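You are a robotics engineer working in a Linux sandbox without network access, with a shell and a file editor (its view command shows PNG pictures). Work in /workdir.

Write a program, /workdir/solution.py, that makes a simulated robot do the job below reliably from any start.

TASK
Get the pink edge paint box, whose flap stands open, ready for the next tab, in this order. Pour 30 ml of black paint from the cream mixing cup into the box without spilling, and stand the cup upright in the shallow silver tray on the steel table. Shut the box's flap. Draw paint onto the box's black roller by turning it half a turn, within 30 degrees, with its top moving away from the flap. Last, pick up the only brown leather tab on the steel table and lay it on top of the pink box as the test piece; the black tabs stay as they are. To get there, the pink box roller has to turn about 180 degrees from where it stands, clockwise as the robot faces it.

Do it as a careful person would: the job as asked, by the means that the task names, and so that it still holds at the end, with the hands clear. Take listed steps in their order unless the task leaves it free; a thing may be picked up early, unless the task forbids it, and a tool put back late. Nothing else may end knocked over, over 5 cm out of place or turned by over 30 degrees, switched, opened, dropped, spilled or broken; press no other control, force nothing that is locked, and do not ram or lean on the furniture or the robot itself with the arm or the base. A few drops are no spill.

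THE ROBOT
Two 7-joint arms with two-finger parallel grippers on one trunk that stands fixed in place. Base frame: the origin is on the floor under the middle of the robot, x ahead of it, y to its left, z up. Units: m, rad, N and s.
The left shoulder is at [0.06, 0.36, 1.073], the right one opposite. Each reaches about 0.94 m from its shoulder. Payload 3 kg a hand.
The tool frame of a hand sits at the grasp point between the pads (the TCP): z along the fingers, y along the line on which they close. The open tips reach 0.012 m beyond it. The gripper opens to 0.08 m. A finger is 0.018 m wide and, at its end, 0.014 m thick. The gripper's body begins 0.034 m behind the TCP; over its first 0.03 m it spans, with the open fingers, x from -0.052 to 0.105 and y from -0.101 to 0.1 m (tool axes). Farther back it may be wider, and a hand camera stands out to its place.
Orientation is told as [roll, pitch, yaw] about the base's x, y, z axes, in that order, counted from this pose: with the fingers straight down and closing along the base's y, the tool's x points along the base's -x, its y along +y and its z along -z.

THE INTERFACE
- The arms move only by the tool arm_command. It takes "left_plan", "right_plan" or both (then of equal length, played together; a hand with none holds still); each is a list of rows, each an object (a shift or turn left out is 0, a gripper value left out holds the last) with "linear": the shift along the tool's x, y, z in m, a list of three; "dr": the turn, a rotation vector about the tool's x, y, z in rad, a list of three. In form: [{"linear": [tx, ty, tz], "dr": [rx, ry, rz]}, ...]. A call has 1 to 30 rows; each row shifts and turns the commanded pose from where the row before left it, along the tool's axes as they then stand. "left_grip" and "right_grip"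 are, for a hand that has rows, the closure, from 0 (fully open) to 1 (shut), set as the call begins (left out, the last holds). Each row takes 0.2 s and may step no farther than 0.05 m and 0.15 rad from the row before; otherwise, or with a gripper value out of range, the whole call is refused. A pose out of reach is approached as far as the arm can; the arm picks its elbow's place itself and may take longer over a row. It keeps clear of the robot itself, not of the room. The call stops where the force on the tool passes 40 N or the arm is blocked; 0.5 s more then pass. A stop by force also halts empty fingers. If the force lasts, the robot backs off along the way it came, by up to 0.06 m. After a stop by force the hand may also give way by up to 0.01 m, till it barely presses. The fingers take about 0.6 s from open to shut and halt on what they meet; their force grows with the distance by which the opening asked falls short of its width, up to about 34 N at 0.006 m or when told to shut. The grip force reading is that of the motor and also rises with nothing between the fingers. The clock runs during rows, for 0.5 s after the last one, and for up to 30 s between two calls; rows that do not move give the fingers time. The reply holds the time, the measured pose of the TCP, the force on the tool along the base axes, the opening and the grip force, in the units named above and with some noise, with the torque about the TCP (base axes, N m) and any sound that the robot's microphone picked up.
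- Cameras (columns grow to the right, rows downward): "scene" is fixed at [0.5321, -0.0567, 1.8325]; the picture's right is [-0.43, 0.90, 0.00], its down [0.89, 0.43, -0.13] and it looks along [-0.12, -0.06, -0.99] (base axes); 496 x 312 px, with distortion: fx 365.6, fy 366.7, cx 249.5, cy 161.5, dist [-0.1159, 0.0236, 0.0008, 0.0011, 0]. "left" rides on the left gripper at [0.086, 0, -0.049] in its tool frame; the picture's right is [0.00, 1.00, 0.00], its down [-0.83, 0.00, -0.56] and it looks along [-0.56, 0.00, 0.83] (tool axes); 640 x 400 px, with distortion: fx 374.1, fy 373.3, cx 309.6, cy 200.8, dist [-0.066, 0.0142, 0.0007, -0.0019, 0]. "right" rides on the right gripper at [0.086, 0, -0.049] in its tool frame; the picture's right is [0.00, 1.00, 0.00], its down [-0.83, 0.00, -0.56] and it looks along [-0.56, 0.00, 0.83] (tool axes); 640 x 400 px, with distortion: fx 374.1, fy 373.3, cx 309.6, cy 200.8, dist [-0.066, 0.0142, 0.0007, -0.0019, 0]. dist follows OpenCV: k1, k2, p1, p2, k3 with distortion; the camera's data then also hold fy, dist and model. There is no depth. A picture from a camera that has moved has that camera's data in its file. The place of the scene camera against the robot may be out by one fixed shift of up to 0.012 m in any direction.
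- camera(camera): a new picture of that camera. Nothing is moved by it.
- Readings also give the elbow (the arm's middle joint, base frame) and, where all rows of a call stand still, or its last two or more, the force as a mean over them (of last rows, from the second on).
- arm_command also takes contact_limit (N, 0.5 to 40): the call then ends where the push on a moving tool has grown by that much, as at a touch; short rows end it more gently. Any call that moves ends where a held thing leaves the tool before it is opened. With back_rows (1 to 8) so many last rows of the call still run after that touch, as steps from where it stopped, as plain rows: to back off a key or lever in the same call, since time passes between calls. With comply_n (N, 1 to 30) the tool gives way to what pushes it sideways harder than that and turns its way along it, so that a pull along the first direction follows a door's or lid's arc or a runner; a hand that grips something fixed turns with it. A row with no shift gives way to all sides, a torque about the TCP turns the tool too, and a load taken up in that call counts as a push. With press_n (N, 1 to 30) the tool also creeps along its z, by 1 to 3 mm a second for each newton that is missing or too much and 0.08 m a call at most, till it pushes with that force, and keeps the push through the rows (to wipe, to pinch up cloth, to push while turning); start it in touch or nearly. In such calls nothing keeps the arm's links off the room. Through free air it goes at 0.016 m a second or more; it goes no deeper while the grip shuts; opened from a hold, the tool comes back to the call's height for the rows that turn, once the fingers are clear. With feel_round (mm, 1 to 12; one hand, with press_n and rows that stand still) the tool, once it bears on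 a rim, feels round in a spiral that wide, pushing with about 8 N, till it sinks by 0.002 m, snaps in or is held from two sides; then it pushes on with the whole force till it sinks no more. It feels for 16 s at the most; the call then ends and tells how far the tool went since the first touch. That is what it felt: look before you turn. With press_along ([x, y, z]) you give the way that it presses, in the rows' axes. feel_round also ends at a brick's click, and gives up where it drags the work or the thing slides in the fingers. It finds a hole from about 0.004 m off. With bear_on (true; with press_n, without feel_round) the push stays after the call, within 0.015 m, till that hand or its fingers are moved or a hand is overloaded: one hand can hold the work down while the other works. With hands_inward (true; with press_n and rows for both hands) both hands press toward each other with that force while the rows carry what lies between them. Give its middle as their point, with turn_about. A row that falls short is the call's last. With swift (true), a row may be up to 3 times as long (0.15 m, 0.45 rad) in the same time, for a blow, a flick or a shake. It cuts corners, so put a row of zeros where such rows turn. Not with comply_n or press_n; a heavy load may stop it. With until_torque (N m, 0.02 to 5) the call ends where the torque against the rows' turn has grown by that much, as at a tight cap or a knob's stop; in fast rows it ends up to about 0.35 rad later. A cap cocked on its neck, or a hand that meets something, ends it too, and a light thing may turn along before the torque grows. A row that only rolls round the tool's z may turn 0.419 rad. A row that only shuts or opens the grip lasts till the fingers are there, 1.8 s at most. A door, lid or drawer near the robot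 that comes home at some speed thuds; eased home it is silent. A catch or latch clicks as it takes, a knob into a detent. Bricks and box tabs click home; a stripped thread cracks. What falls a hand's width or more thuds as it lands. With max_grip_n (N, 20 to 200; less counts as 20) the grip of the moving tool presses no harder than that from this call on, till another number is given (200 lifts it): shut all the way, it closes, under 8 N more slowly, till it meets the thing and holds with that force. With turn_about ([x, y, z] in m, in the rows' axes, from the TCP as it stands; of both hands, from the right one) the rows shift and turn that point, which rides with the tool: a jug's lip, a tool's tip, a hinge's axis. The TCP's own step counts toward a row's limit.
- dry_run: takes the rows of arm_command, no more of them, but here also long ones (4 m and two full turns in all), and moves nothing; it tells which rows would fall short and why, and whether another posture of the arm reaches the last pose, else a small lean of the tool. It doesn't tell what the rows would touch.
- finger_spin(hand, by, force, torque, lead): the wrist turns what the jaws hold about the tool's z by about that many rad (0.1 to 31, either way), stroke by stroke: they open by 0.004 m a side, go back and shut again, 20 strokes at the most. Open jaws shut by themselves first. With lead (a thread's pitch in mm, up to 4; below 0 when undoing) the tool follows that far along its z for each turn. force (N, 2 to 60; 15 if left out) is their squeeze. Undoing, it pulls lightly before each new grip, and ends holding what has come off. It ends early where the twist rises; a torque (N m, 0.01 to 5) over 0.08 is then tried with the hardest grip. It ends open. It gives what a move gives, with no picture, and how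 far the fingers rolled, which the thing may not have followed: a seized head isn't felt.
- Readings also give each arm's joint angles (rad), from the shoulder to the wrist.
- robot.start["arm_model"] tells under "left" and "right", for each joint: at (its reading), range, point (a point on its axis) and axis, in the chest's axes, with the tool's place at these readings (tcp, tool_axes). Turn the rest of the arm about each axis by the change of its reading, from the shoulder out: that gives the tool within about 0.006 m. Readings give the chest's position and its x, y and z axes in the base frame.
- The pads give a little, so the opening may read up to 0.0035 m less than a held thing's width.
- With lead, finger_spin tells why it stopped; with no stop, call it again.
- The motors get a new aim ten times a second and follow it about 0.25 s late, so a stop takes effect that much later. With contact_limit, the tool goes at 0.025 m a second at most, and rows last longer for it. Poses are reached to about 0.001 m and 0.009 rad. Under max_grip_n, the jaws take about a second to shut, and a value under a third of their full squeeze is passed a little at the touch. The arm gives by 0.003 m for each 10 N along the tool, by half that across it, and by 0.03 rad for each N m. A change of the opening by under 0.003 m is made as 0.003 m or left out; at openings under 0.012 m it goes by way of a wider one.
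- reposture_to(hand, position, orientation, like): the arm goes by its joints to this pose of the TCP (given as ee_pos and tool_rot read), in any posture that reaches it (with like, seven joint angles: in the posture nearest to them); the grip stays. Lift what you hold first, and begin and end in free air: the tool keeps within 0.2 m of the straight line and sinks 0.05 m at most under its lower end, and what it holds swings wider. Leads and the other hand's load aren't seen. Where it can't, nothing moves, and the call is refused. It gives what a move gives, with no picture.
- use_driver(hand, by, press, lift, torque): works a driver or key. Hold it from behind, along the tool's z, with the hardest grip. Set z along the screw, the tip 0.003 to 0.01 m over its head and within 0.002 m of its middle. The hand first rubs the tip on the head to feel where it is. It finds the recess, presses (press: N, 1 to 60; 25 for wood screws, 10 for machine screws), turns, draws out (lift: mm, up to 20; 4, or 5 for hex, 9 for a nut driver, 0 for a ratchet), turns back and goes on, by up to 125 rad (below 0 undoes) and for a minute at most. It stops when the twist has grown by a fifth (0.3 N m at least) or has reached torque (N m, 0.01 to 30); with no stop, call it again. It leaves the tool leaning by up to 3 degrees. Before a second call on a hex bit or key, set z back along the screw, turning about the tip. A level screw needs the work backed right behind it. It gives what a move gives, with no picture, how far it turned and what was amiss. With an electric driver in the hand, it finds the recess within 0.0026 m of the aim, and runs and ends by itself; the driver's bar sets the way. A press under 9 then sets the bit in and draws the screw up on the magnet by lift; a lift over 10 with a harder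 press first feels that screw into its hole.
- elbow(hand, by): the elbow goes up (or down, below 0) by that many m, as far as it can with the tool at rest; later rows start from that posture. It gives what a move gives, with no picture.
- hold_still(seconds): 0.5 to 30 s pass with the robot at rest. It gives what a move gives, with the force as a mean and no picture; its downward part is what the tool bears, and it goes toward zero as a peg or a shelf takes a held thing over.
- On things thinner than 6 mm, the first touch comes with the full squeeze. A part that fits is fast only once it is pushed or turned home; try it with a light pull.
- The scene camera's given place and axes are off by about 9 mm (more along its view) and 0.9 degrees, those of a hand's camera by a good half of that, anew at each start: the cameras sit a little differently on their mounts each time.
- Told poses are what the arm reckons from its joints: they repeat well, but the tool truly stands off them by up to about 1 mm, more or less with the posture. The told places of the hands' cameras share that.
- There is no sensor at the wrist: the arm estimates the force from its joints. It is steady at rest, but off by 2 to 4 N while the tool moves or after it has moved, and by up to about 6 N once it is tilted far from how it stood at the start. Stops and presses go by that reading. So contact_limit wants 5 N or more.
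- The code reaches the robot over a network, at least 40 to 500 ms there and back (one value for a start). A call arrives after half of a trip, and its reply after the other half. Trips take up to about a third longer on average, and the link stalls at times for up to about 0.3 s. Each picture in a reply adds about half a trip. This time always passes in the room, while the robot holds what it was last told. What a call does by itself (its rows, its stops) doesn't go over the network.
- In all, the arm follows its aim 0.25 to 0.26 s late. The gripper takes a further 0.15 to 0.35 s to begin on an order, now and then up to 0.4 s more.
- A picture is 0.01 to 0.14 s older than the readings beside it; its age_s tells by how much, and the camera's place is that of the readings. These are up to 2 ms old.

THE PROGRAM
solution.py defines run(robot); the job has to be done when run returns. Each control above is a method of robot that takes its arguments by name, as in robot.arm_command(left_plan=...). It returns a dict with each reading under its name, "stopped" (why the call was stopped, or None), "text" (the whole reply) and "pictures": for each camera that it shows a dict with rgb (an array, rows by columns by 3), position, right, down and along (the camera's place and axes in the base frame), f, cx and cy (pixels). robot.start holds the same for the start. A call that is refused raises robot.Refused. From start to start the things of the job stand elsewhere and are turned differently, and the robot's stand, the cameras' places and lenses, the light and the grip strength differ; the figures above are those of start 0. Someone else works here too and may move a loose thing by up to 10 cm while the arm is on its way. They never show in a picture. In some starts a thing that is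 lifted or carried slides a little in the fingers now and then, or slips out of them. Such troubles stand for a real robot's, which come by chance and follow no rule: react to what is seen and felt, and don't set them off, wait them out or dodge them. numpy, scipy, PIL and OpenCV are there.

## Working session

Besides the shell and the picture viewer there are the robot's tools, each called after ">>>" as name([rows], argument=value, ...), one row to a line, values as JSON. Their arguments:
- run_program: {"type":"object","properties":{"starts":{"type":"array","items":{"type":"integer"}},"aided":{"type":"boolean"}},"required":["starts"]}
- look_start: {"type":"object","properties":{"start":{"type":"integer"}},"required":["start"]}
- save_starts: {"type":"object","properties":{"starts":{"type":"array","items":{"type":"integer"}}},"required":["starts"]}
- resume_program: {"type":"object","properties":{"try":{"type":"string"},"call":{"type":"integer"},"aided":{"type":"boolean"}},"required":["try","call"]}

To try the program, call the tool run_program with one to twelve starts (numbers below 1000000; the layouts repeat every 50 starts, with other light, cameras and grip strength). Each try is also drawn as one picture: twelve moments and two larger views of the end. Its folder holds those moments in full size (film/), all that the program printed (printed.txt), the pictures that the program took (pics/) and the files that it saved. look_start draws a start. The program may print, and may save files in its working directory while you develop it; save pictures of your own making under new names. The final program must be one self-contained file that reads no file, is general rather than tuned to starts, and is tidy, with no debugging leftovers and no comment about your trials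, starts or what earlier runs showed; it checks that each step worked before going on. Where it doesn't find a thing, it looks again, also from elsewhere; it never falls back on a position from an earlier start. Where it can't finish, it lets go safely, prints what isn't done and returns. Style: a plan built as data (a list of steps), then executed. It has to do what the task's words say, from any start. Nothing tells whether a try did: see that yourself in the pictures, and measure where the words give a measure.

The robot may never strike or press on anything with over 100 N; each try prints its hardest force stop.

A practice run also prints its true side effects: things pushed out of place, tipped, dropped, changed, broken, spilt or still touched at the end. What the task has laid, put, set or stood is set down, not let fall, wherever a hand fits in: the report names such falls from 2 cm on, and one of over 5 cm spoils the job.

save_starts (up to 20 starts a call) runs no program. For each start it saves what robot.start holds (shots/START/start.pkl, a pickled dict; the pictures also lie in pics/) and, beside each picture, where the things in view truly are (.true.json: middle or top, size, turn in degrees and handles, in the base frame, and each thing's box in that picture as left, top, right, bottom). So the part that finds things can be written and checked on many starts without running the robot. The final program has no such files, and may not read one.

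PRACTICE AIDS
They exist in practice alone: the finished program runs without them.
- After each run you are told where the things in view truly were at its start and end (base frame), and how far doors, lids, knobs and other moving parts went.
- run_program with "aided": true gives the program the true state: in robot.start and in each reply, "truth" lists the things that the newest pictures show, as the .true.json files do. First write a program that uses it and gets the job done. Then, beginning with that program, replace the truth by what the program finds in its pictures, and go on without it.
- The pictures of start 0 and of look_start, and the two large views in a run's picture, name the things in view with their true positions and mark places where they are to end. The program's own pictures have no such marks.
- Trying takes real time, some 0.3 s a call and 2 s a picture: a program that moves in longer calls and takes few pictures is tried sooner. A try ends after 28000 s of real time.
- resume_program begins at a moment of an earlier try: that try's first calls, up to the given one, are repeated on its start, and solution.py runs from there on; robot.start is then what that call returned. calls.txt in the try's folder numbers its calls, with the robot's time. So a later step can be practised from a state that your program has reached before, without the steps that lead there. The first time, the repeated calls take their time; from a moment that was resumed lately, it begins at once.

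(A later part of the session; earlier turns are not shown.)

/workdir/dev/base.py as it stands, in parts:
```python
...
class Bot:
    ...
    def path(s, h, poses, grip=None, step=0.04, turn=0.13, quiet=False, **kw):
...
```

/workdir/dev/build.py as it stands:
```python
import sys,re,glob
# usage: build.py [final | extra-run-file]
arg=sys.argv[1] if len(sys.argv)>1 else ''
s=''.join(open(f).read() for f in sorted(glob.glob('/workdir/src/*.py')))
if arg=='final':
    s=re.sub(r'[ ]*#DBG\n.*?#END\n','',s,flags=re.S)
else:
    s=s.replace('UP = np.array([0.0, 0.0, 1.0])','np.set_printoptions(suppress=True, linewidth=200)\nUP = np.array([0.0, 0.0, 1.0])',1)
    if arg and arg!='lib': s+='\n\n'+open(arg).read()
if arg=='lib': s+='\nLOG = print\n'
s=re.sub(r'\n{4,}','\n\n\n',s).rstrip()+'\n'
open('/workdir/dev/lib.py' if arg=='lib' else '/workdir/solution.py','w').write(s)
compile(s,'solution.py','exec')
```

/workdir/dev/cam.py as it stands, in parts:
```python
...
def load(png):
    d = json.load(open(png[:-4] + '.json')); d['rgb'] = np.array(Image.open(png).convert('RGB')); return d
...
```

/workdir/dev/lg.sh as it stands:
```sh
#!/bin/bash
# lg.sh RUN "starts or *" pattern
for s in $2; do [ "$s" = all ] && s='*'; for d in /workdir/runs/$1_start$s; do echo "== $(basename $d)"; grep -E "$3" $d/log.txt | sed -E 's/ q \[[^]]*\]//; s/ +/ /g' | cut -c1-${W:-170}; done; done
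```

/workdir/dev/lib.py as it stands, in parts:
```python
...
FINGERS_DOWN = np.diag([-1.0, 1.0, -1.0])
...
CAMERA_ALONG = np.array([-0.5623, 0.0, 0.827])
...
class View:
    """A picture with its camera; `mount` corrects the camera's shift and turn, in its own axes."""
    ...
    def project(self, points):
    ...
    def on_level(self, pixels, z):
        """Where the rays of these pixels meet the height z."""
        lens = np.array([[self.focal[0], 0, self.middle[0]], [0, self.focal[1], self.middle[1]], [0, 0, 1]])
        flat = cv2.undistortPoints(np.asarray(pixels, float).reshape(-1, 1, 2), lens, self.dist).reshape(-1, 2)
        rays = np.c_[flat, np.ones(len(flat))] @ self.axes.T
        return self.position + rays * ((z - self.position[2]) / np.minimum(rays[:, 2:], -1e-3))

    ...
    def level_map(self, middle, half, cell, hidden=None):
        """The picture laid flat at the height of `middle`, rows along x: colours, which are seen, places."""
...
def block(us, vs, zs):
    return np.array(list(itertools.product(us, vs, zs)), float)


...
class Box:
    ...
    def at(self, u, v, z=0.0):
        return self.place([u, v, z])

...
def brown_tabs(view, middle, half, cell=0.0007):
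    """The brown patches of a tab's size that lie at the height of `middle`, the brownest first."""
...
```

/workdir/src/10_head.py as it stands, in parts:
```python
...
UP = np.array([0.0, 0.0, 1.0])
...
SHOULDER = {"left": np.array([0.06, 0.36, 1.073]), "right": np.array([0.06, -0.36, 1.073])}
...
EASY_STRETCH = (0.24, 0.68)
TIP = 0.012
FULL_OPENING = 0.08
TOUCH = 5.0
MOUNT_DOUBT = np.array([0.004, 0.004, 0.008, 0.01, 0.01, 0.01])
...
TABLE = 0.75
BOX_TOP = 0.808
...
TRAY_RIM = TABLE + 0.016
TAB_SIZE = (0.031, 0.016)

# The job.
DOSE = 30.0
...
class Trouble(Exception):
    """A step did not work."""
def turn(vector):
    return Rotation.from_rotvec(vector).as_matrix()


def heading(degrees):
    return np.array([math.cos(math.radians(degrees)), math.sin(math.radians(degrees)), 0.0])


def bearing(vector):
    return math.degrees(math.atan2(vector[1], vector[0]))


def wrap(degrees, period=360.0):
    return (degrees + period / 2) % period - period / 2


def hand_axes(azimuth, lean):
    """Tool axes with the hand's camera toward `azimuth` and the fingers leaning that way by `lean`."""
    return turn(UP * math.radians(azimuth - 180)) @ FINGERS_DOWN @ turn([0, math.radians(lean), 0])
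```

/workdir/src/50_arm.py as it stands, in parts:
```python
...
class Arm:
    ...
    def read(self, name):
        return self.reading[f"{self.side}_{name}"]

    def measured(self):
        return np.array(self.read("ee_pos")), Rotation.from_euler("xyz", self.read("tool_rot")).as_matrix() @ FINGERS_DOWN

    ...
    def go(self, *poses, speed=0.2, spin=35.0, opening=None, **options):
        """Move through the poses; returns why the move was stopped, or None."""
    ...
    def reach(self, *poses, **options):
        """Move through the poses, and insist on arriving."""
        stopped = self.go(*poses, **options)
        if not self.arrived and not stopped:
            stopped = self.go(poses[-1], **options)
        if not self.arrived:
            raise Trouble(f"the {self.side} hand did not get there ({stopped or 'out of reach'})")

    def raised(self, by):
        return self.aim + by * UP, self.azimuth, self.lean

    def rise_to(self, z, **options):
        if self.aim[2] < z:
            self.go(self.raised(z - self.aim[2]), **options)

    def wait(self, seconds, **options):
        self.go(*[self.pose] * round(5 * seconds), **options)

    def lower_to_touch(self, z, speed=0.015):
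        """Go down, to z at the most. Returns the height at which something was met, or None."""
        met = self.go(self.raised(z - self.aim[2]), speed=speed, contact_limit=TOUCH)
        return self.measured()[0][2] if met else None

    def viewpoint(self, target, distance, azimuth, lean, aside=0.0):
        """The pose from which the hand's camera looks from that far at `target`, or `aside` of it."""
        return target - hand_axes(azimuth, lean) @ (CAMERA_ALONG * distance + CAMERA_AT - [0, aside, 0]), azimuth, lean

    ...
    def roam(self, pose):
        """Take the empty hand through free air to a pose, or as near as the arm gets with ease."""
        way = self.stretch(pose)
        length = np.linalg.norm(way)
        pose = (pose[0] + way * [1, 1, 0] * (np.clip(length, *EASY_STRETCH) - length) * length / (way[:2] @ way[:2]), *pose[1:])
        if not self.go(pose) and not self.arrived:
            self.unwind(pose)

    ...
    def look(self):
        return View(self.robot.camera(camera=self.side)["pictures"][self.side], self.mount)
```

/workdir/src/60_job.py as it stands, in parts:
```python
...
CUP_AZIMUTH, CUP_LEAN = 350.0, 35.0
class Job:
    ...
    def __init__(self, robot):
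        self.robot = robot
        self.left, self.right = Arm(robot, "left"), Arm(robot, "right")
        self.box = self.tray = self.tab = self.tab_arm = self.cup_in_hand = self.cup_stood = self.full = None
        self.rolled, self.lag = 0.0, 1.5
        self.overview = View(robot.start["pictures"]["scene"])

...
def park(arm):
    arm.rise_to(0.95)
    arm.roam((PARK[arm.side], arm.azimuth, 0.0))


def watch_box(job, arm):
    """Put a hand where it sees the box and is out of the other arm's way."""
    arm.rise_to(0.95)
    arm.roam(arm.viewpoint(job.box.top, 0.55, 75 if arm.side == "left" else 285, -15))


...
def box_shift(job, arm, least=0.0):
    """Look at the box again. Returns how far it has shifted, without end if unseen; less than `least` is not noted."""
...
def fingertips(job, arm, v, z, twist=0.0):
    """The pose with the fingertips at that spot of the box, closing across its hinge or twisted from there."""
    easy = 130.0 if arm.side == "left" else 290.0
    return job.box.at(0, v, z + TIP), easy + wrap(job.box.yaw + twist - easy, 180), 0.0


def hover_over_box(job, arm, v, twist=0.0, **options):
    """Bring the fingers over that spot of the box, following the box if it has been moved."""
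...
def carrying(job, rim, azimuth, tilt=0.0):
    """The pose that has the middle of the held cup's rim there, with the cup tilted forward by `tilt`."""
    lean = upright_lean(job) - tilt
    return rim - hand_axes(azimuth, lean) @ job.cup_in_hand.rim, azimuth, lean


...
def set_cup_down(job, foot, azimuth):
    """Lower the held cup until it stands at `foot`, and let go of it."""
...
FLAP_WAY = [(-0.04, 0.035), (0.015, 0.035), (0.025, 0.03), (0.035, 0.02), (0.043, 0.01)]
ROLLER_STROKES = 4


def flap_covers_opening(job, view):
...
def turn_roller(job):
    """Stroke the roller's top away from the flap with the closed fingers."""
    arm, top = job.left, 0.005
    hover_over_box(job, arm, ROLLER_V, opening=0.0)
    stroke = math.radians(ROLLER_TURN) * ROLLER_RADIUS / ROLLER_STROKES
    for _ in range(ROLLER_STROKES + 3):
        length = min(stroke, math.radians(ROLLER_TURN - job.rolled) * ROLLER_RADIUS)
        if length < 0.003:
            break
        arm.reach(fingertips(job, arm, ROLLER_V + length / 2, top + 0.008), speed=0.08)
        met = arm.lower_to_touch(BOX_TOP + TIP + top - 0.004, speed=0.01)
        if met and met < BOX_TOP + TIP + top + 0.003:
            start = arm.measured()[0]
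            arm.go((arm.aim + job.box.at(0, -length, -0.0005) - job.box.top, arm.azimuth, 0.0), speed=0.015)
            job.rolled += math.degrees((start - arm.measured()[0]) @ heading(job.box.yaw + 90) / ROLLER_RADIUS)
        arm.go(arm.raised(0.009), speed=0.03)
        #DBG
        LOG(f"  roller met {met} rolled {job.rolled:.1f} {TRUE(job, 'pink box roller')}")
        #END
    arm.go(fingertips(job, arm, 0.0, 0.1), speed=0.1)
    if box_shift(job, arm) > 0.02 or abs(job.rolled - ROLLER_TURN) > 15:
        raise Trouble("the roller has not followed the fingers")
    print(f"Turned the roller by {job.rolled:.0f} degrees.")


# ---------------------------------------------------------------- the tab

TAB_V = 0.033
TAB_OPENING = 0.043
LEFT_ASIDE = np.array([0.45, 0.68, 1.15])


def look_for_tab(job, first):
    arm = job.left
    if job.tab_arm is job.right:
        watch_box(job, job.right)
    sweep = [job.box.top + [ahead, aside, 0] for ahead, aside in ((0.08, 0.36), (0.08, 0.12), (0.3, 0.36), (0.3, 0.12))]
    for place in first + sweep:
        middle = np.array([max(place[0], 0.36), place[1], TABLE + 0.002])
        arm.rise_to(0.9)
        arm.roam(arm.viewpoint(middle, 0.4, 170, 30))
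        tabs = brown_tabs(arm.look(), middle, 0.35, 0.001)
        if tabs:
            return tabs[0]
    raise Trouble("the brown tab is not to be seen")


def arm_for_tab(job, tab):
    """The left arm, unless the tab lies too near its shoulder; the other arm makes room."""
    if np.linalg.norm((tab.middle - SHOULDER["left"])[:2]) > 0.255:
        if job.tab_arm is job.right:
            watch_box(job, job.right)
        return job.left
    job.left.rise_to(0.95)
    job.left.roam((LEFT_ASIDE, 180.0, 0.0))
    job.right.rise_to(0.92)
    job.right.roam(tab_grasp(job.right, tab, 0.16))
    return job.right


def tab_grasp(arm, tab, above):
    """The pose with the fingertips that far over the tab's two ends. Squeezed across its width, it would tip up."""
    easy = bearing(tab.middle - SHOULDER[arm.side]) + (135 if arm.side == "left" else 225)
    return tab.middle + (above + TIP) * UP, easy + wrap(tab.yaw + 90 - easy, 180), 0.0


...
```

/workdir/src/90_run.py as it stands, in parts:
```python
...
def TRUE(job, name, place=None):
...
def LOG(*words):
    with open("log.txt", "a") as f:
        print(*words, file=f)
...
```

>>> run_program(starts=[47,29], aided=true)

```text
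start 47: the program ran to its end; ended at 569 s after 450 calls; force stops 3, the hardest at 40 N; side effects: none; picture: runs/024_start47/film.png
truly, at the start (base frame, m): mixing cup middle [0.622, -0.196, 0.795], turned -54.0 degrees; edge paint box middle [0.46, -0.144, 0.788], turned -95.0 degrees; drying tray middle [0.8, -0.195, 0.758], turned 0.0 degrees; pink paint box flap middle [0.46, -0.145, 0.838], turned to 115.0 degrees (shut 0.0, open 115.0); pink box roller middle [0.458, -0.174, 0.794], turned to 0.0 degrees (shut 0.0, open 360.0); leather tab middle [0.546, 0.345, 0.751], turned 39.0 degrees; leather tab middle [0.47, 0.053, 0.751], turned -68.0 degrees; leather tab middle [0.447, 0.064, 0.751], turned -66.0 degrees; leather tab middle [0.424, 0.057, 0.751], turned -88.0 degrees; leather tab middle [0.539, 0.077, 0.751], turned -40.0 degrees; leather tab middle [0.547, 0.064, 0.753], turned -79.0 degrees; leather tab middle [0.541, 0.005, 0.758], turned 54.0 degrees; leather tab middle [0.562, 0.008, 0.761], turned -64.0 degrees; leather tab middle [0.578, 0.033, 0.761], turned 74.0 degrees; leather tab middle [0.526, -0.002, 0.754], turned 37.0 degrees; leather tab middle [0.521, -0.025, 0.76], turned -30.0 degrees
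truly, at the end (base frame, m): mixing cup middle [0.622, -0.196, 0.795], turned -54.0 degrees; edge paint box middle [0.46, -0.144, 0.788], turned -95.0 degrees; drying tray middle [0.8, -0.195, 0.758], turned 0.0 degrees; pink paint box flap middle [0.46, -0.145, 0.838], turned to 115.0 degrees (shut 0.0, open 115.0); pink box roller middle [0.458, -0.174, 0.794], turned to 0.0 degrees (shut 0.0, open 360.0); leather tab middle [0.639, 0.339, 0.751], turned 103.0 degrees; wiping rag middle [0.536, 0.193, 0.76], its own corners [[0.457, 0.237, 0.759], [0.462, 0.141, 0.762], [0.61, 0.12, 0.757], [0.602, 0.213, 0.76]], 39% lying open; leather tab middle [0.739, 0.126, 0.758], turned -51.0 degrees; leather tab middle [0.722, 0.112, 0.756], turned -4.0 degrees; leather tab middle [0.694, 0.098, 0.754], turned 14.0 degrees; leather tab middle [0.619, 0.092, 0.758], turned 1.0 degrees; leather tab middle [0.766, 0.124, 0.756], turned -36.0 degrees; leather tab middle [0.672, 0.09, 0.758], turned -68.0 degrees; leather tab middle [0.645, 0.08, 0.758], turned -39.0 degrees; leather tab middle [0.742, 0.101, 0.759], turned 30.0 degrees; leather tab middle [0.784, 0.121, 0.757], turned -33.0 degrees
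truly, parts that move: pink paint box flap turns from 0 (shut) to 115 (open) degrees: 115 at the start, 115 to 115 on the way, 115 at the end; pink box roller turns from 0 (shut) to 360 (open) degrees: 0 at the start, 0 to 0 on the way, 0 at the end

start 29: the program ran to its end; ended at 567 s after 450 calls; force stops 0; side effects: none; picture: runs/024_start29/film.png
truly, at the start (base frame, m): mixing cup middle [0.516, -0.187, 0.795], turned 107.0 degrees; edge paint box middle [0.36, -0.144, 0.788], turned -95.0 degrees; drying tray middle [0.7, -0.195, 0.758], turned 0.0 degrees; pink paint box flap middle [0.36, -0.145, 0.838], turned to 115.0 degrees (shut 0.0, open 115.0); pink box roller middle [0.358, -0.174, 0.794], turned to 0.0 degrees (shut 0.0, open 360.0); leather tab middle [0.505, 0.296, 0.751], turned 152.0 degrees; leather tab middle [0.572, 0.09, 0.758], turned -68.0 degrees; leather tab middle [0.639, 0.126, 0.758], turned -51.0 degrees; leather tab middle [0.622, 0.112, 0.756], turned -4.0 degrees; leather tab middle [0.627, 0.121, 0.755], turned 25.0 degrees; leather tab middle [0.561, 0.09, 0.756], turned 33.0 degrees; leather tab middle [0.594, 0.098, 0.754], turned 14.0 degrees; leather tab middle [0.545, 0.08, 0.758], turned -39.0 degrees; leather tab middle [0.642, 0.101, 0.759], turned 30.0 degrees; leather tab middle [0.519, 0.092, 0.758], turned 1.0 degrees; leather tab middle [0.638, 0.125, 0.754], turned -52.0 degrees
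truly, at the end (base frame, m): mixing cup middle [0.516, -0.187, 0.795], turned 107.0 degrees; edge paint box middle [0.36, -0.144, 0.788], turned -95.0 degrees; drying tray middle [0.7, -0.195, 0.758], turned 0.0 degrees; pink paint box flap middle [0.36, -0.145, 0.838], turned to 115.0 degrees (shut 0.0, open 115.0); pink box roller middle [0.358, -0.174, 0.794], turned to 0.0 degrees (shut 0.0, open 360.0); leather tab middle [0.514, 0.291, 0.751], turned 154.0 degrees; wiping rag middle [0.436, 0.193, 0.76], its own corners [[0.357, 0.237, 0.759], [0.362, 0.141, 0.762], [0.51, 0.12, 0.757], [0.502, 0.213, 0.76]], 39% lying open; leather tab middle [0.519, 0.092, 0.758], turned 1.0 degrees; leather tab middle [0.562, 0.094, 0.752], turned 7.0 degrees; leather tab middle [0.627, 0.121, 0.755], turned 25.0 degrees; leather tab middle [0.561, 0.09, 0.756], turned 33.0 degrees; leather tab middle [0.639, 0.126, 0.758], turned -51.0 degrees; leather tab middle [0.625, 0.116, 0.751], turned 39.0 degrees; leather tab middle [0.622, 0.112, 0.756], turned -4.0 degrees; leather tab middle [0.572, 0.09, 0.758], turned -68.0 degrees; leather tab middle [0.594, 0.098, 0.754], turned 14.0 degrees
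truly, parts that move: pink paint box flap turns from 0 (shut) to 115 (open) degrees: 115 at the start, 115 to 115 on the way, 115 at the end; pink box roller turns from 0 (shut) to 360 (open) degrees: 0 at the start, 0 to 0 on the way, 0 at the end
```

```bash
cd /workdir && W=420 dev/lg.sh 024 all "^V "
```

```text
== 024_start29
V (0, 20, 43, 4, 0, 0, 0) 4/7 3/5 3/3 4/7 1/0 1/0 3/0 1/0 3/3 2/0 3/5 3/0
V (0, 200, 43, 4, 0, 0, 0) 3/2 2/2 4/1 4/1 4/1 6/11 2/2 5/9 6/0 5/9 5/9 4/8
V (0, 20, 43, -4, 0, 0, 0) 2/1 2/1 3/1 4/8 4/7 2/1 4/6 5/9 1/0 3/5 4/0 1/0
V (0, 200, 43, -4, 0, 0, 0) 4/6 4/1 4/1 3/2 3/2 5/10 1/0 4/8 5/2 5/9 6/11 4/1
V (0, 20, 43, 7, 0, 0, 0) 1/0 3/4 1/0 3/5 1/0 6/20 1/0 1/0 4/7 4/8 3/5 3/1
V (0, 20, 43, -7, 0, 0, 0) 3/5 1/0 3/4 1/0 3/4 2/0 1/0 3/5 3/0 3/4 3/4 3/6
V (0, 20, 43, 0, 0, 10, 0) 2/3 1/0 3/1 2/1 1/0 1/0 1/0 3/1 1/0 3/1 3/1 1/0
V (0, 20, 43, 0, 0, 0, 0) 6/4 3/5 2/1 x23:31 3/6 2/1 2/1 3/5 2/3 4/1 3/4 1/0
V (0, 20, 43, 0, 1, 0, 0) 3/0 3/1 4/6 4/6 1/0 3/0 4/6 3/1 1/0 1/0 1/0 5/10
== 024_start47
V (0, 20, 43, 4, 0, 0, 0) 4/1 3/0 4/0 2/0 4/3 x18:0 3/4 5/1 4/1 4/8 3/0 3/0
V (0, 200, 43, 4, 0, 0, 0) 4/5 3/5 4/1 4/5 4/6 3/4 2/2 4/2 3/2 1/0 5/8 4/1
V (0, 20, 43, -4, 0, 0, 0) 3/0 1/0 4/1 1/0 4/1 4/1 4/8 4/1 3/5 4/2 4/1 4/2
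V (0, 200, 43, -4, 0, 0, 0) 4/7 5/1 4/1 1/0 4/5 4/8 4/0 4/1 4/1 3/4 4/5 3/4
V (0, 20, 43, 7, 0, 0, 0) 3/1 1/0 3/1 4/1 3/1 3/1 5/1 4/2 4/1 3/1 4/8 3/5
V (0, 20, 43, -7, 0, 0, 0) 4/1 3/0 1/0 3/0 4/8 4/1 3/1 3/3 1/0 5/10 1/0 3/0
V (0, 20, 43, 0, 0, 10, 0) 3/1 1/0 3/4 3/0 x0:0 1/2 3/1 4/8 2/1 6/9 1/0 3/2
V (0, 20, 43, 0, 0, 0, 0) 1/0 1/0 x42:0 3/4 x7:0 3/7 1/0 4/0 2/0 5/9 3/4 2/0
V (0, 20, 43, 0, 1, 0, 0) 5/3 8/3 7/3 7/2 x7:0 7/12 3/0 4/3 2/0 3/1 1/0 5/2
```

```bash
cd /workdir && python - <<'E'
import cv2,numpy as np,glob
rows=[]
for s in (2,47,9):
    f=sorted(glob.glob(f'/workdir/runs/022_start{s}/pics/*_left.png'))
    n=len(f)
    rows.append(np.hstack([cv2.resize(cv2.imread(f[k])[300:400,200:420],None,fx=2,fy=2,interpolation=cv2.INTER_CUBIC) for k in (n-41,n-27,n-13)]))
cv2.imwrite('/tmp/m.png',np.vstack(rows))
E
```

```text
(no output)
```

View /tmp/m.png

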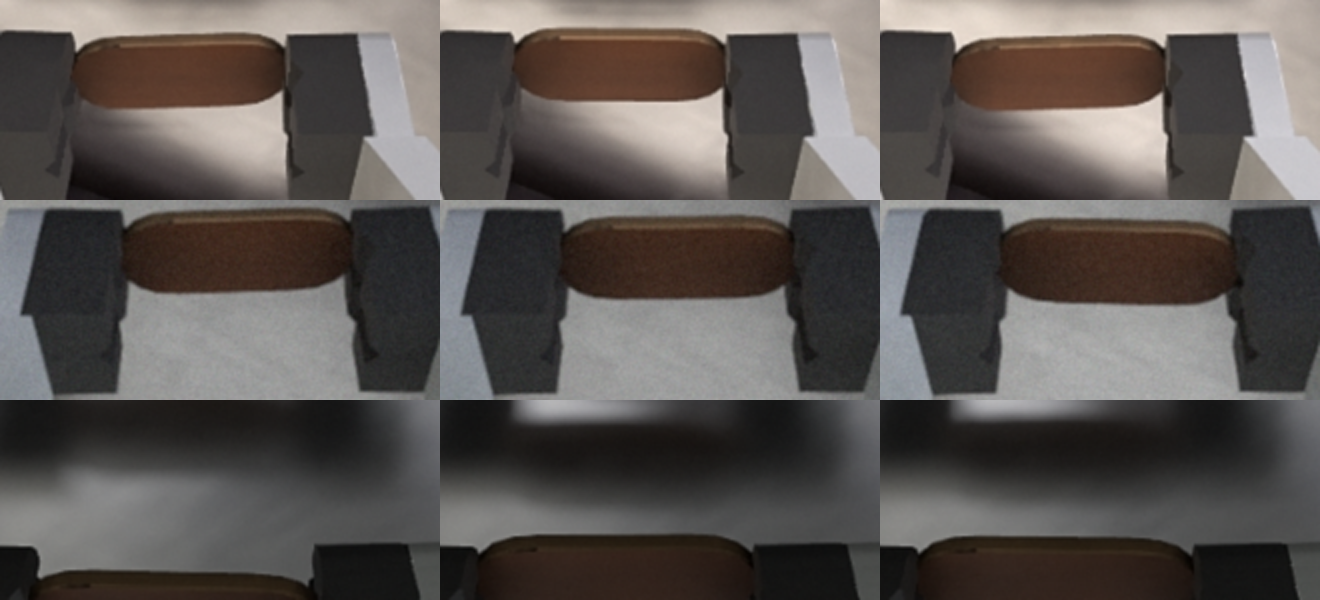

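```bash
cd /workdir && python dev/build.py lib && cat > dev/t_free.py <<'E'
import sys,glob,json; sys.path.insert(0,'dev')
from lib import *
import lib; lib.LOG=lambda *a:0
def pic(f):
    d=json.load(open(f[:-4]+'.json')); d['rgb']=cv2.imread(f)[...,::-1]; return d
fs=[json.load(open(f))['f'] for f in glob.glob('shots/*/pics/*left.json')]
print(min(fs),max(fs))
r=[]
for f in glob.glob('shots/*/pics/*left.json'):
    d=json.load(open(f)); 
    c=np.array([.012-.086,0,.012-.004+.049]); dn=np.array([-.827,0,-.5623])
    r.append(d['cy']+d['fy']*(c@dn)/(c@CAMERA_ALONG))
print('row of edge at h=4', np.round(np.sort(r)[[0,25,-3,-2,-1]]))
out=[]
for f,m in [('020_start16/pics/122',(.596,.24)),('020_start34/pics/153',(.473,-.054)),('020_start34/pics/138',(.577,.29)),('018_start0/pics/0',None),('020_start2/pics/1',None),('020_start24/pics/1',None),('020_start18/pics/1',None),('020_start44/pics/1',None)]:
    for g in sorted(glob.glob(f'runs/{f}*_left.png'))[::-1]:
        v=View(pic(g))
        if not 0.85<v.position[2]<0.9: continue
        mid=v.on_level([v.middle],.752)[0]
        t=brown_tabs(v,mid,.1)
        if t: break
    else: continue
    col,seen,pl=v.level_map(t[0].middle,.1,.001)
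    lg=np.log(gaussian_filter(col.mean(-1),1.0)+20)
    e=np.hypot(*np.gradient(lg))
    im=col.copy(); im2=np.dstack([255*(e>.03),255*(e>.05),255*(e>.08)])*seen[...,None]
    out.append(np.vstack([im*seen[...,None],im2]))
cv2.imwrite('/tmp/m.png',np.hstack(out)[...,::-1].astype(np.uint8))
E
python dev/t_free.py
```

```text
374.1 374.1
row of edge at h=4 [323. 323. 323. 323. 323.]
```

View /tmp/m.png

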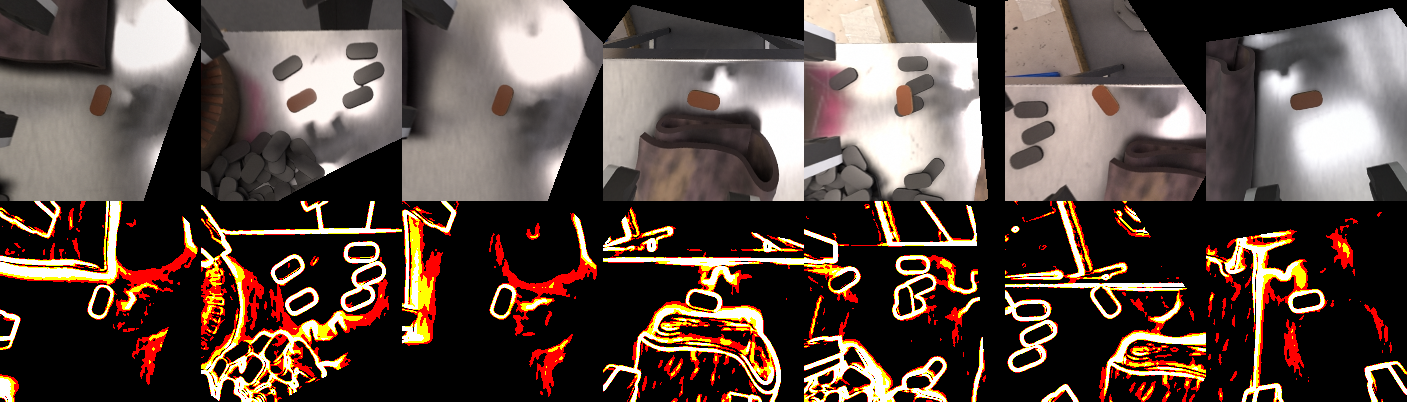

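```bash
cd /workdir && cat > dev/t_mount.py <<'E'
import sys,glob,json,pickle; sys.path.insert(0,'dev')
from lib import *
R=[]
for s in range(50):
    st=pickle.load(open(f'shots/{s}/start.pkl','rb'))
    v=View(st['pictures']['left']); p=np.array(st['left_ee_pos']); ax=Rotation.from_euler('xyz',st['left_tool_rot']).as_matrix()@FINGERS_DOWN
    R.append([s,*(1000*ax.T@(v.position-p)),np.degrees(np.arcsin(-(ax.T@v.axes[:,2])[0])),v.focal[0],v.middle[1],v.project(p+ax@[.012,0,.012-.003])[1]])
R=np.array(R); print(R.min(0).round(1),R.max(0).round(1)); print(R[[2,9,47]].round(1)); print(np.sort(R[:,-1])[-6:].round())
E
python dev/t_mount.py; cat runs/022_start9/pics/000_left.json
```

```text
[  0.   85.3  -0.7 -50.   34.1 374.1 200.8 313.7] [ 49.   86.7   0.7 -49.3  34.4 374.1 200.8 319.5]
[[  2.   86.4   0.5 -49.8  34.3 374.1 200.8 316.7]
 [  9.   86.1   0.5 -49.5  34.3 374.1 200.8 317.2]
 [ 47.   85.6  -0.3 -49.9  34.2 374.1 200.8 315.2]]
[318. 319. 319. 319. 319. 319.]
{"position": [0.4737, 0.1581, 1.191], "right": [0.0021, 1.0, 0.0002], "down": [0.8261, -0.0019, 0.5636], "along": [0.5636, -0.001, -0.8261], "f": 374.1, "cx": 309.6, "cy": 200.8, "fy": 373.3, "dist": [-0.066, 0.0142, 0.0007, -0.0019, 0], "model": "radial", "age_s": 0.053}
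```

```bash
cd /workdir && python - <<'E'
s=open('src/60_job.py').read()
i=s.index('# ---------------------------------------------------------------- the tab')
s=s[:i]
s=s.replace('self.box = self.tray = self.tab = self.tab_arm = self.cup_in_hand','self.box = self.tray = self.tab = self.cup_in_hand')
open('src/60_job.py','w').write(s)
open('src/70_tab.py','w').write('''# ---------------------------------------------------------------- the tab

TAB_V = 0.033
TAB_OPEN, TAB_PINCH = 0.042, 0.025
TAB_AHEAD = 0.004
FIRM_SEAT = 0.0025
LEAST_REACH = 0.26


def look_for_tab(job):
    arm = job.left
    sweep = [job.box.top + [ahead, aside, 0] for ahead, aside in ((0.08, 0.36), (0.08, 0.12), (0.3, 0.36), (0.3, 0.12))]
    for place in ([job.tab.middle] if job.tab else []) + sweep:
        middle = np.array([max(place[0], 0.36), place[1], TABLE + TAB_THICKNESS])
        arm.rise_to(0.9)
        arm.roam(arm.viewpoint(middle, 0.4, 170, 30))
        tabs = brown_tabs(arm.look(), middle, 0.35, 0.001)
        if tabs:
            return tabs[0]
    raise Trouble("the brown tab is not to be seen")


def reach_to(place):
    return np.linalg.norm((place - SHOULDER["left"])[:2])


def easy_azimuth(place):
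    return bearing(place - SHOULDER["left"]) + 135


def sight_tab(job):
    """Measure the tab from close by, following it if it has been moved. Returns the picture."""
    arm = job.left
    for _ in range(4):
        tab = job.tab or look_for_tab(job)
        arm.rise_to(tab.middle[2] + 0.08)
        arm.roam(arm.viewpoint(tab.middle, 0.2, (tab_azimuths(job, tab) or [180.0])[0], 20))
        view = arm.look()
        seen = brown_tabs(view, tab.middle, 0.12)
        job.tab = seen[0] if seen else look_for_tab(job)
        if seen and np.linalg.norm(job.tab.middle - tab.middle) < 0.02:
            #DBG
            LOG(f"  tab {job.tab.middle.round(4)} {job.tab.yaw:.0f} {TRUE(job, 'leather tab', job.tab.middle)}")
            #END
            return view
    raise Trouble("the tab does not stay in its place")


def beside_box(job, place, azimuth):
    """Whether the gripper's body keeps off the box, with the fingertips on the table there."""
    body = place + block((-0.062, 0.11), (-0.106, 0.106), [0.0]) @ hand_axes(azimuth, 0.0).T
    box = job.box.place(block((-0.056, 0.056), (-0.066, 0.066), [0.0]))
    return cv2.intersectConvexConvex(*(cv2.convexHull(np.float32(1000 * p[:, :2])) for p in (body, box)))[0] <= 0


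def tab_azimuths(job, tab):
    """The azimuths, the handiest first, at which the fingers can close on the tab's two ends."""
    easy = easy_azimuth(tab.middle)
    swings = sorted((wrap(tab.yaw + side - easy) for side in (90, -90)), key=abs)
    return [easy + swing for swing in swings
            if abs(swing) < 145 and reach_to(tab.middle) > LEAST_REACH and beside_box(job, tab.middle, easy + swing)]


def feel_down(arm, place, azimuth, lean, **options):
    """Lower the fingertips toward a place until they meet something. Returns their height then."""
    def over(above):
        return place + above * UP - TIP * hand_axes(azimuth, lean)[:, 2], azimuth, lean

    arm.reach(over(0.075), **options)
    met = arm.go(over(0.003), contact_limit=TOUCH + 2) or arm.go(over(-0.006), speed=0.004, contact_limit=TOUCH)
    if not met:
        raise Trouble("the fingers met nothing")
    return arm.measured()[0][2] - over(0.0)[0][2] + place[2] - HALF_FINGER * math.sin(math.radians(lean))


def free_way(job, view):
    """A short shift over bare table that takes the tab to where the fingers have room."""
    cell, half = 0.001, 0.1
    colours, seen, places = view.level_map(job.tab.middle, half, cell)
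    edges = np.hypot(*np.gradient(np.log(gaussian_filter(colours.mean(-1), 1.0) + 20))) > 0.08
    lengthwise = (places - job.tab.middle) @ turn(UP * math.radians(job.tab.yaw))
    own = (np.abs(lengthwise[..., :2]) < np.array(TAB_SIZE) / 2 + 0.004).all(-1)
    room = cell * cv2.distanceTransform((own | seen & ~edges).astype(np.uint8), cv2.DIST_L2, 5)

    def worth(shift):
        rooms = room[tuple(np.round((half + np.linspace(0, 1, 12) * shift[:2, None]) / cell).astype(int))]
        goal = job.tab.middle + shift
        return (5 * min(rooms.min() - min(rooms[0], 0.017), 0) + min(rooms[-1], 0.04) - 0.1 * np.linalg.norm(shift)
                + min(np.linalg.norm((goal - job.box.top)[:2]), 0.19) + min(reach_to(goal), LEAST_REACH + 0.02))

    return max((length * heading(way) for length in (0.02, 0.035, 0.05) for way in range(0, 360, 15)), key=worth)


def free_tab(job, view):
    """Draw a tab that the fingers cannot get round to a freer spot; one that lies on something only has its height noted."""
    arm, tab, shift = job.left, job.tab, free_way(job, view)
    easy, lean = easy_azimuth(tab.middle), 0.0
    azimuths = [easy + swing for swing in sorted(range(-140, 141, 5), key=abs)
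                if all(beside_box(job, tab.middle + s, easy + swing) for s in (0, shift))]
    if reach_to(tab.middle) <= LEAST_REACH:
        azimuths, lean = [easy + 45], 20.0
    if not azimuths:
        raise Trouble("the tab lies too near the box")
    top = feel_down(arm, tab.middle, azimuths[0], lean, opening=0.0)
    if top < TABLE + 2 * TAB_THICKNESS:
        arm.go(arm.raised(-0.0005), (arm.aim + shift - 0.0005 * UP, arm.azimuth, arm.lean), speed=0.02)
        job.tab = replace(tab, middle=tab.middle + shift)
    else:
        job.tab = replace(tab, middle=np.array([*tab.middle[:2], top + 0.001]))
    arm.go(arm.raised(0.01), speed=0.03)
    #DBG
    LOG(f"  free top {top:.4f} shift {shift.round(3)} {TRUE(job, 'leather tab', job.tab.middle)}")
    #END


def tab_edge(arm):
    """The heights over the fingertips of the tab's two ends, as told by the edge that faces the hand's camera."""
    view, (place, axes) = arm.look(), arm.measured()
    warmth = (view.rgb[..., 0] - view.rgb[..., 2]) / (view.rgb.sum(-1) + 30)
    heights, sides = np.arange(-0.004, 0.01, 0.0001), np.linspace(0.003, 0.007, 12)
    spots = block([TAB_AHEAD + TAB_SIZE[1] / 2], np.r_[-sides, sides], TIP - heights)
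    profiles = map_coordinates(warmth, view.project(place + spots @ axes.T).T[::-1], order=1, mode="nearest")
    steps = gaussian_filter1d(profiles.reshape(2, len(sides), -1).mean(1), 3, order=1, mode="nearest")
    halves = heights[steps.argmax(1)]
    return halves.mean() + (halves - halves.mean()) * TAB_SIZE[0] / 2 / sides.mean()


def holds_tab(job):
    return abs(job.left.read("opening") - TAB_SIZE[0]) < 0.003


def pick_up_tab(job):
    """Pinch the tab by its ends, and pinch it anew as long as it hangs at the very tips."""
    arm, blocked = job.left, 0
    for tries_left in reversed(range(14)):
        view = sight_tab(job)
        tab, azimuths = job.tab, tab_azimuths(job, job.tab)
        tips = azimuths and feel_down(arm, tab.middle - TAB_AHEAD * heading(azimuths[0]), azimuths[0], 0.0, opening=TAB_OPEN)
        if not azimuths or tips > tab.middle[2] - 0.0005:
            blocked += 1
            if blocked > 4:
                break
            free_tab(job, view)
            continue
        arm.go(arm.raised(0.0001))
        lying = tab_edge(arm)
        arm.wait(1.0, opening=TAB_PINCH, max_grip_n=200)
        seat = (tab_edge(arm) - lying).min()
        #DBG
        LOG(f"  pinch tips {tips:.4f} lying {(1000 * lying).round(1)} seat {1000 * seat:.1f} opening {arm.read('opening')} {TRUE(job, 'leather tab', arm.measured()[0] - TIP * UP)}")
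        #END
        if holds_tab(job) and (seat > FIRM_SEAT or tries_left < 2):
            arm.go(arm.raised(0.01), arm.raised(0.03), speed=0.04)
            if holds_tab(job):
                return
        arm.wait(0.6, opening=TAB_OPEN)
    raise Trouble("the tab cannot be taken")


def set_tab_down(arm, z):
    """Lower the held tab until the fingers meet a top at the height z, and let go of it."""
    if not arm.lower_to_touch(z + TIP - 0.005, speed=0.004):
        raise Trouble("nothing was met under the tab")
    #DBG
    LOG(f"  laying at {arm.aim.round(4)} opening {arm.read('opening')}")
    #END
    arm.go(arm.raised(0.0005))
    arm.wait(0.8, opening=TAB_OPEN)
    arm.go(arm.raised(0.015), speed=0.04)


def lay_tab(job):
    def over(v, z):
        return fingertips(job, arm, v, z, 90.0)

    arm = job.left
    if not holds_tab(job):
        pick_up_tab(job)
    arm.rise_to(BOX_TOP + TIP)
    arm.reach(over(0.15, arm.aim[2] - TIP - BOX_TOP), speed=0.15)
    if box_shift(job, job.right, 0.006) >= 0.006:
        hover_over_box(job, arm, TAB_V, 90.0, speed=0.12)
    else:
        arm.reach(over(0.11, 0.015), over(TAB_V, 0.015), speed=0.08)
    arm.reach(over(TAB_V, 0.005), speed=0.06)
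    if holds_tab(job):
        set_tab_down(arm, BOX_TOP)
    arm.go(over(TAB_V - 0.02, 0.08), speed=0.1)
    tabs = brown_tabs(arm.look(), job.box.at(0, TAB_V, TAB_THICKNESS), 0.05)
    #DBG
    LOG(f"  laid {tabs and TRUE(job, 'leather tab', tabs[0].middle)}")
    #END
    if not tabs:
        raise Trouble("the tab is not seen on the box")
    park(arm)


def let_go(job):
    """Put back what the hands hold, and take them clear."""
    def cup():
        job.right.rise_to(0.95, speed=0.08)
        job.right.go(carrying(job, job.cup_stood.rim + 0.11 * UP, CUP_AZIMUTH), speed=0.1, spin=10)
        set_cup_down(job, job.cup_stood.foot, CUP_AZIMUTH)

    def tab():
        azimuth = (tab_azimuths(job, job.tab) or [job.left.azimuth])[0]
        job.left.rise_to(BOX_TOP + 0.04)
        job.left.go(*[(job.tab.middle + above * UP, azimuth, 0.0) for above in (0.09, 0.03)], speed=0.1)
        set_tab_down(job.left, TABLE)

    for needed, action in ((job.cup_in_hand, cup), (job.tab and holds_tab(job), tab),
                           (True, lambda: park(job.right)), (True, lambda: park(job.left))):
        try:
            if needed:
                action()
        except (Trouble, job.robot.Refused) as trouble:
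            print(f"Trying to let go: {trouble}.")


''')
h=open('src/10_head.py').read()
h=h.replace('TAB_SIZE = (0.031, 0.016)\n','TAB_SIZE = (0.031, 0.016)\nTAB_THICKNESS = 0.002\n').replace('TIP = 0.012\n','TIP = 0.012\nHALF_FINGER = 0.009\n')
open('src/10_head.py','w').write(h)
s=open('src/60_job.py').read()
a='''            start = arm.measured()[0]
            arm.go((arm.aim + job.box.at(0, -length, -0.0005) - job.box.top, arm.azimuth, 0.0), speed=0.015)
'''
b='''            arm.go(arm.raised(-ROLLER_PRESS), speed=0.005)
            start = arm.measured()[0]
            #DBG
            LOG(f"  pressed {start[2] - met:.4f} {arm.read('contact_force')}")
            #END
            arm.go((arm.aim + job.box.at(0, -length) - job.box.top, arm.azimuth, 0.0), speed=0.015)
'''
assert a in s
s=s.replace(a,b).replace('ROLLER_STROKES = 4\n','ROLLER_STROKES = 4\nROLLER_PRESS = 0.0015\n')
open('src/60_job.py','w').write(s)
E
cat > dev/x_tab.py <<'E'
PLAN = [PLAN[0], PLAN[1], ("watch", lambda job: watch_box(job, job.right), 1), PLAN[5], PLAN[6], PLAN[7]]
E
python dev/build.py dev/x_tab.py
```

```text
(no output)
```

>>> run_program(starts=[18,16,44,9], aided=true)

```text
start 18: the program ran to its end; ended at 335 s after 251 calls; force stops 0; side effects: none; picture: runs/025_start18/film.png
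truly, at the start (base frame, m): mixing cup middle [0.552, -0.252, 0.795], turned 5.0 degrees; edge paint box middle [0.26, -0.194, 0.788], turned -95.0 degrees; drying tray middle [0.835, -0.236, 0.758], turned 163.0 degrees; pink paint box flap middle [0.26, -0.195, 0.838], turned to 115.0 degrees (shut 0.0, open 115.0); pink box roller middle [0.258, -0.224, 0.794], turned to 0.0 degrees (shut 0.0, open 360.0); leather tab middle [0.279, 0.332, 0.751], turned 95.0 degrees; leather tab middle [0.527, -0.015, 0.762], turned 18.0 degrees; leather tab middle [0.539, -0.011, 0.761], turned 20.0 degrees; leather tab middle [0.541, -0.027, 0.759], turned -39.0 degrees; leather tab middle [0.561, -0.031, 0.762], turned -12.0 degrees; leather tab middle [0.552, -0.004, 0.76], turned -21.0 degrees; leather tab middle [0.539, 0.019, 0.759], turned -7.0 degrees; leather tab middle [0.511, 0.001, 0.757], turned -78.0 degrees; leather tab middle [0.547, -0.015, 0.757], turned 45.0 degrees; leather tab middle [0.518, -0.039, 0.757], turned 41.0 degrees; leather tab middle [0.514, -0.033, 0.755], turned -33.0 degrees
truly, at the end (base frame, m): mixing cup middle [0.552, -0.252, 0.795], turned 5.0 degrees; edge paint box middle [0.261, -0.194, 0.788], turned -95.0 degrees; drying tray middle [0.835, -0.236, 0.758], turned 163.0 degrees; pink paint box flap middle [0.264, -0.153, 0.807], turned to -0.0 degrees (shut 0.0, open 115.0); pink box roller middle [0.258, -0.224, 0.794], turned to 181.8 degrees (shut 0.0, open 360.0); leather tab middle [0.308, 0.314, 0.751], turned 99.0 degrees; wiping rag middle [0.336, 0.143, 0.76], its own corners [[0.257, 0.187, 0.759], [0.262, 0.091, 0.762], [0.41, 0.07, 0.757], [0.402, 0.163, 0.76]], 39% lying open; leather tab middle [0.539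, 0.077, 0.758], turned -51.0 degrees
truly, parts that move: pink paint box flap turns from 0 (shut) to 115 (open) degrees: 115 at the start, -0 to 115 on the way, -0 at the end; pink box roller turns from 0 (shut) to 360 (open) degrees: 0 at the start, 0 to 182.6 on the way, 181.8 at the end
Turned the roller by 177 degrees.
Trying to lay the brown tab on the box: the tab cannot be taken.
Trying to lay the brown tab on the box: the tab cannot be taken.
Trying to lay the brown tab on the box: the tab cannot be taken.
Trying to lay the brown tab on the box: the tab cannot be taken.
Trying to lay the brown tab on the box: the tab cannot be taken.
Not done: lay the brown tab on the box.

start 16: the program ran to its end; ended at 153 s after 101 calls; force stops 0; side effects: none; picture: runs/025_start16/film.png
truly, at the start (base frame, m): mixing cup middle [0.606, -0.215, 0.795], turned 45.0 degrees; edge paint box middle [0.41, -0.144, 0.788], turned -95.0 degrees; drying tray middle [0.92, -0.16, 0.758], turned 123.0 degrees; pink paint box flap middle [0.41, -0.145, 0.838], turned to 115.0 degrees (shut 0.0, open 115.0); pink box roller middle [0.408, -0.174, 0.794], turned to 0.0 degrees (shut 0.0, open 360.0); leather tab middle [0.596, 0.24, 0.751], turned 160.0 degrees; leather tab middle [0.396, 0.064, 0.751], turned -66.0 degrees; leather tab middle [0.42, 0.053, 0.751], turned -68.0 degrees; leather tab middle [0.374, 0.057, 0.751], turned -88.0 degrees; leather tab middle [0.471, -0.025, 0.76], turned -30.0 degrees; leather tab middle [0.491, 0.006, 0.758], turned 54.0 degrees; leather tab middle [0.39, -0.018, 0.751], turned -58.0 degrees; leather tab middle [0.512, 0.008, 0.761], turned -64.0 degrees; leather tab middle [0.476, -0.002, 0.754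], turned 37.0 degrees; leather tab middle [0.497, 0.064, 0.753], turned -79.0 degrees; leather tab middle [0.489, 0.078, 0.751], turned -40.0 degrees
truly, at the end (base frame, m): mixing cup middle [0.606, -0.215, 0.795], turned 45.0 degrees; edge paint box middle [0.411, -0.144, 0.788], turned -95.0 degrees; drying tray middle [0.92, -0.16, 0.758], turned 123.0 degrees; pink paint box flap middle [0.414, -0.102, 0.807], turned to -0.0 degrees (shut 0.0, open 115.0); pink box roller middle [0.408, -0.174, 0.794], turned to 181.8 degrees (shut 0.0, open 360.0); leather tab middle [0.414, -0.109, 0.809], turned 176.0 degrees; wiping rag middle [0.486, 0.193, 0.76], its own corners [[0.407, 0.237, 0.759], [0.412, 0.141, 0.762], [0.56, 0.12, 0.757], [0.552, 0.212, 0.76]], 40% lying open; leather tab middle [0.549, 0.125, 0.751], turned -44.0 degrees
truly, parts that move: pink paint box flap turns from 0 (shut) to 115 (open) degrees: 115 at the start, -0 to 115 on the way, -0 at the end; pink box roller turns from 0 (shut) to 360 (open) degrees: 0 at the start, 0 to 182.2 on the way, 181.8 at the end
Turned the roller by 172 degrees.
Done.

start 44: the program ran to its end; ended at 283 s after 207 calls; force stops 5, the hardest at 40 N; side effects: none; picture: runs/025_start44/film.png
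truly, at the start (base frame, m): mixing cup middle [0.425, -0.247, 0.795], turned 19.0 degrees; edge paint box middle [0.26, -0.194, 0.788], turned -95.0 degrees; drying tray middle [0.791, -0.176, 0.758], turned -9.0 degrees; pink paint box flap middle [0.26, -0.195, 0.838], turned to 115.0 degrees (shut 0.0, open 115.0); pink box roller middle [0.258, -0.224, 0.794], turned to 0.0 degrees (shut 0.0, open 360.0); leather tab middle [0.32, 0.251, 0.751], turned -80.0 degrees; leather tab middle [0.419, 0.042, 0.758], turned 1.0 degrees; leather tab middle [0.409, 0.023, 0.757], turned 5.0 degrees; leather tab middle [0.416, 0.032, 0.756], turned -33.0 degrees; leather tab middle [0.445, 0.03, 0.758], turned -39.0 degrees; leather tab middle [0.408, 0.001, 0.758], turned -36.0 degrees; leather tab middle [0.414, 0.005, 0.757], turned 11.0 degrees; leather tab middle [0.378, -0.017, 0.761], turned 74.0 degrees; leather tab middle [0.416, 0.026, 0.754], turned 3.0 degrees; leather tab middle [0.42, 0.008, 0.755], turned -1.0 degrees; leather tab middle [0.382, 0.03, 0.754], turned 33.0 degrees
truly, at the end (base frame, m): mixing cup middle [0.425, -0.247, 0.795], turned 19.0 degrees; edge paint box middle [0.261, -0.194, 0.788], turned -95.0 degrees; drying tray middle [0.791, -0.176, 0.758], turned -9.0 degrees; pink paint box flap middle [0.264, -0.153, 0.807], turned to -0.0 degrees (shut 0.0, open 115.0); pink box roller middle [0.258, -0.224, 0.794], turned to 188.6 degrees (shut 0.0, open 360.0); leather tab middle [0.263, -0.158, 0.809], turned 175.0 degrees; wiping rag middle [0.336, 0.143, 0.76], its own corners [[0.257, 0.187, 0.759], [0.262, 0.091, 0.762], [0.41, 0.07, 0.757], [0.402, 0.163, 0.76]], 39% lying open
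truly, parts that move: pink paint box flap turns from 0 (shut) to 115 (open) degrees: 115 at the start, -0 to 115 on the way, -0 at the end; pink box roller turns from 0 (shut) to 360 (open) degrees: 0 at the start, 0 to 188.6 on the way, 188.6 at the end
Turned the roller by 177 degrees.
Done.

start 9: the program ran to its end; ended at 175 s after 119 calls; force stops 0; side effects: none; picture: runs/025_start9/film.png
truly, at the start (base frame, m): mixing cup middle [0.65, -0.194, 0.795], turned -23.0 degrees; edge paint box middle [0.46, -0.144, 0.788], turned -95.0 degrees; drying tray middle [0.8, -0.195, 0.758], turned 0.0 degrees; pink paint box flap middle [0.46, -0.145, 0.838], turned to 115.0 degrees (shut 0.0, open 115.0); pink box roller middle [0.458, -0.174, 0.794], turned to 0.0 degrees (shut 0.0, open 360.0); leather tab middle [0.498, 0.35, 0.751], turned 128.0 degrees; wiping rag middle [0.536, 0.193, 0.76], its own corners [[0.457, 0.237, 0.759], [0.462, 0.141, 0.762], [0.61, 0.12, 0.757], [0.602, 0.213, 0.76]], 39% lying open; leather tab middle [0.619, 0.092, 0.758], turned 1.0 degrees; leather tab middle [0.599, 0.126, 0.751], turned -45.0 degrees; leather tab middle [0.582, 0.08, 0.754], turned 33.0 degrees; leather tab middle [0.616, 0.082, 0.756], turned -33.0 degrees; leather tab middle [0.609, 0.073, 0.757], turned 5.0 degrees; leather tab middle [0.57, 0.075, 0.752], turned 75.0 degrees; leather tab middle [0.626, 0.097, 0.753], turned 3.0 degrees; leather tab middle [0.539, 0.078, 0.751], turned -40.0 degrees; leather tab middle [0.616, 0.076, 0.754], turned 3.0 degrees
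truly, at the end (base frame, m): mixing cup middle [0.65, -0.194, 0.795], turned -23.0 degrees; edge paint box middle [0.461, -0.144, 0.788], turned -95.0 degrees; drying tray middle [0.8, -0.195, 0.758], turned 0.0 degrees; pink paint box flap middle [0.464, -0.102, 0.807], turned to -0.0 degrees (shut 0.0, open 115.0); pink box roller middle [0.458, -0.174, 0.794], turned to 185.8 degrees (shut 0.0, open 360.0); leather tab middle [0.465, -0.108, 0.809], turned -4.0 degrees; wiping rag middle [0.536, 0.193, 0.76], its own corners [[0.457, 0.237, 0.759], [0.462, 0.141, 0.762], [0.61, 0.12, 0.757], [0.602, 0.213, 0.76]], 39% lying open; leather tab middle [0.599, 0.126, 0.751], turned -45.0 degrees
truly, parts that move: pink paint box flap turns from 0 (shut) to 115 (open) degrees: 115 at the start, -0 to 115 on the way, -0 at the end; pink box roller turns from 0 (shut) to 360 (open) degrees: 0 at the start, 0 to 186.6 on the way, 185.8 at the end
Turned the roller by 175 degrees.
Done.
```

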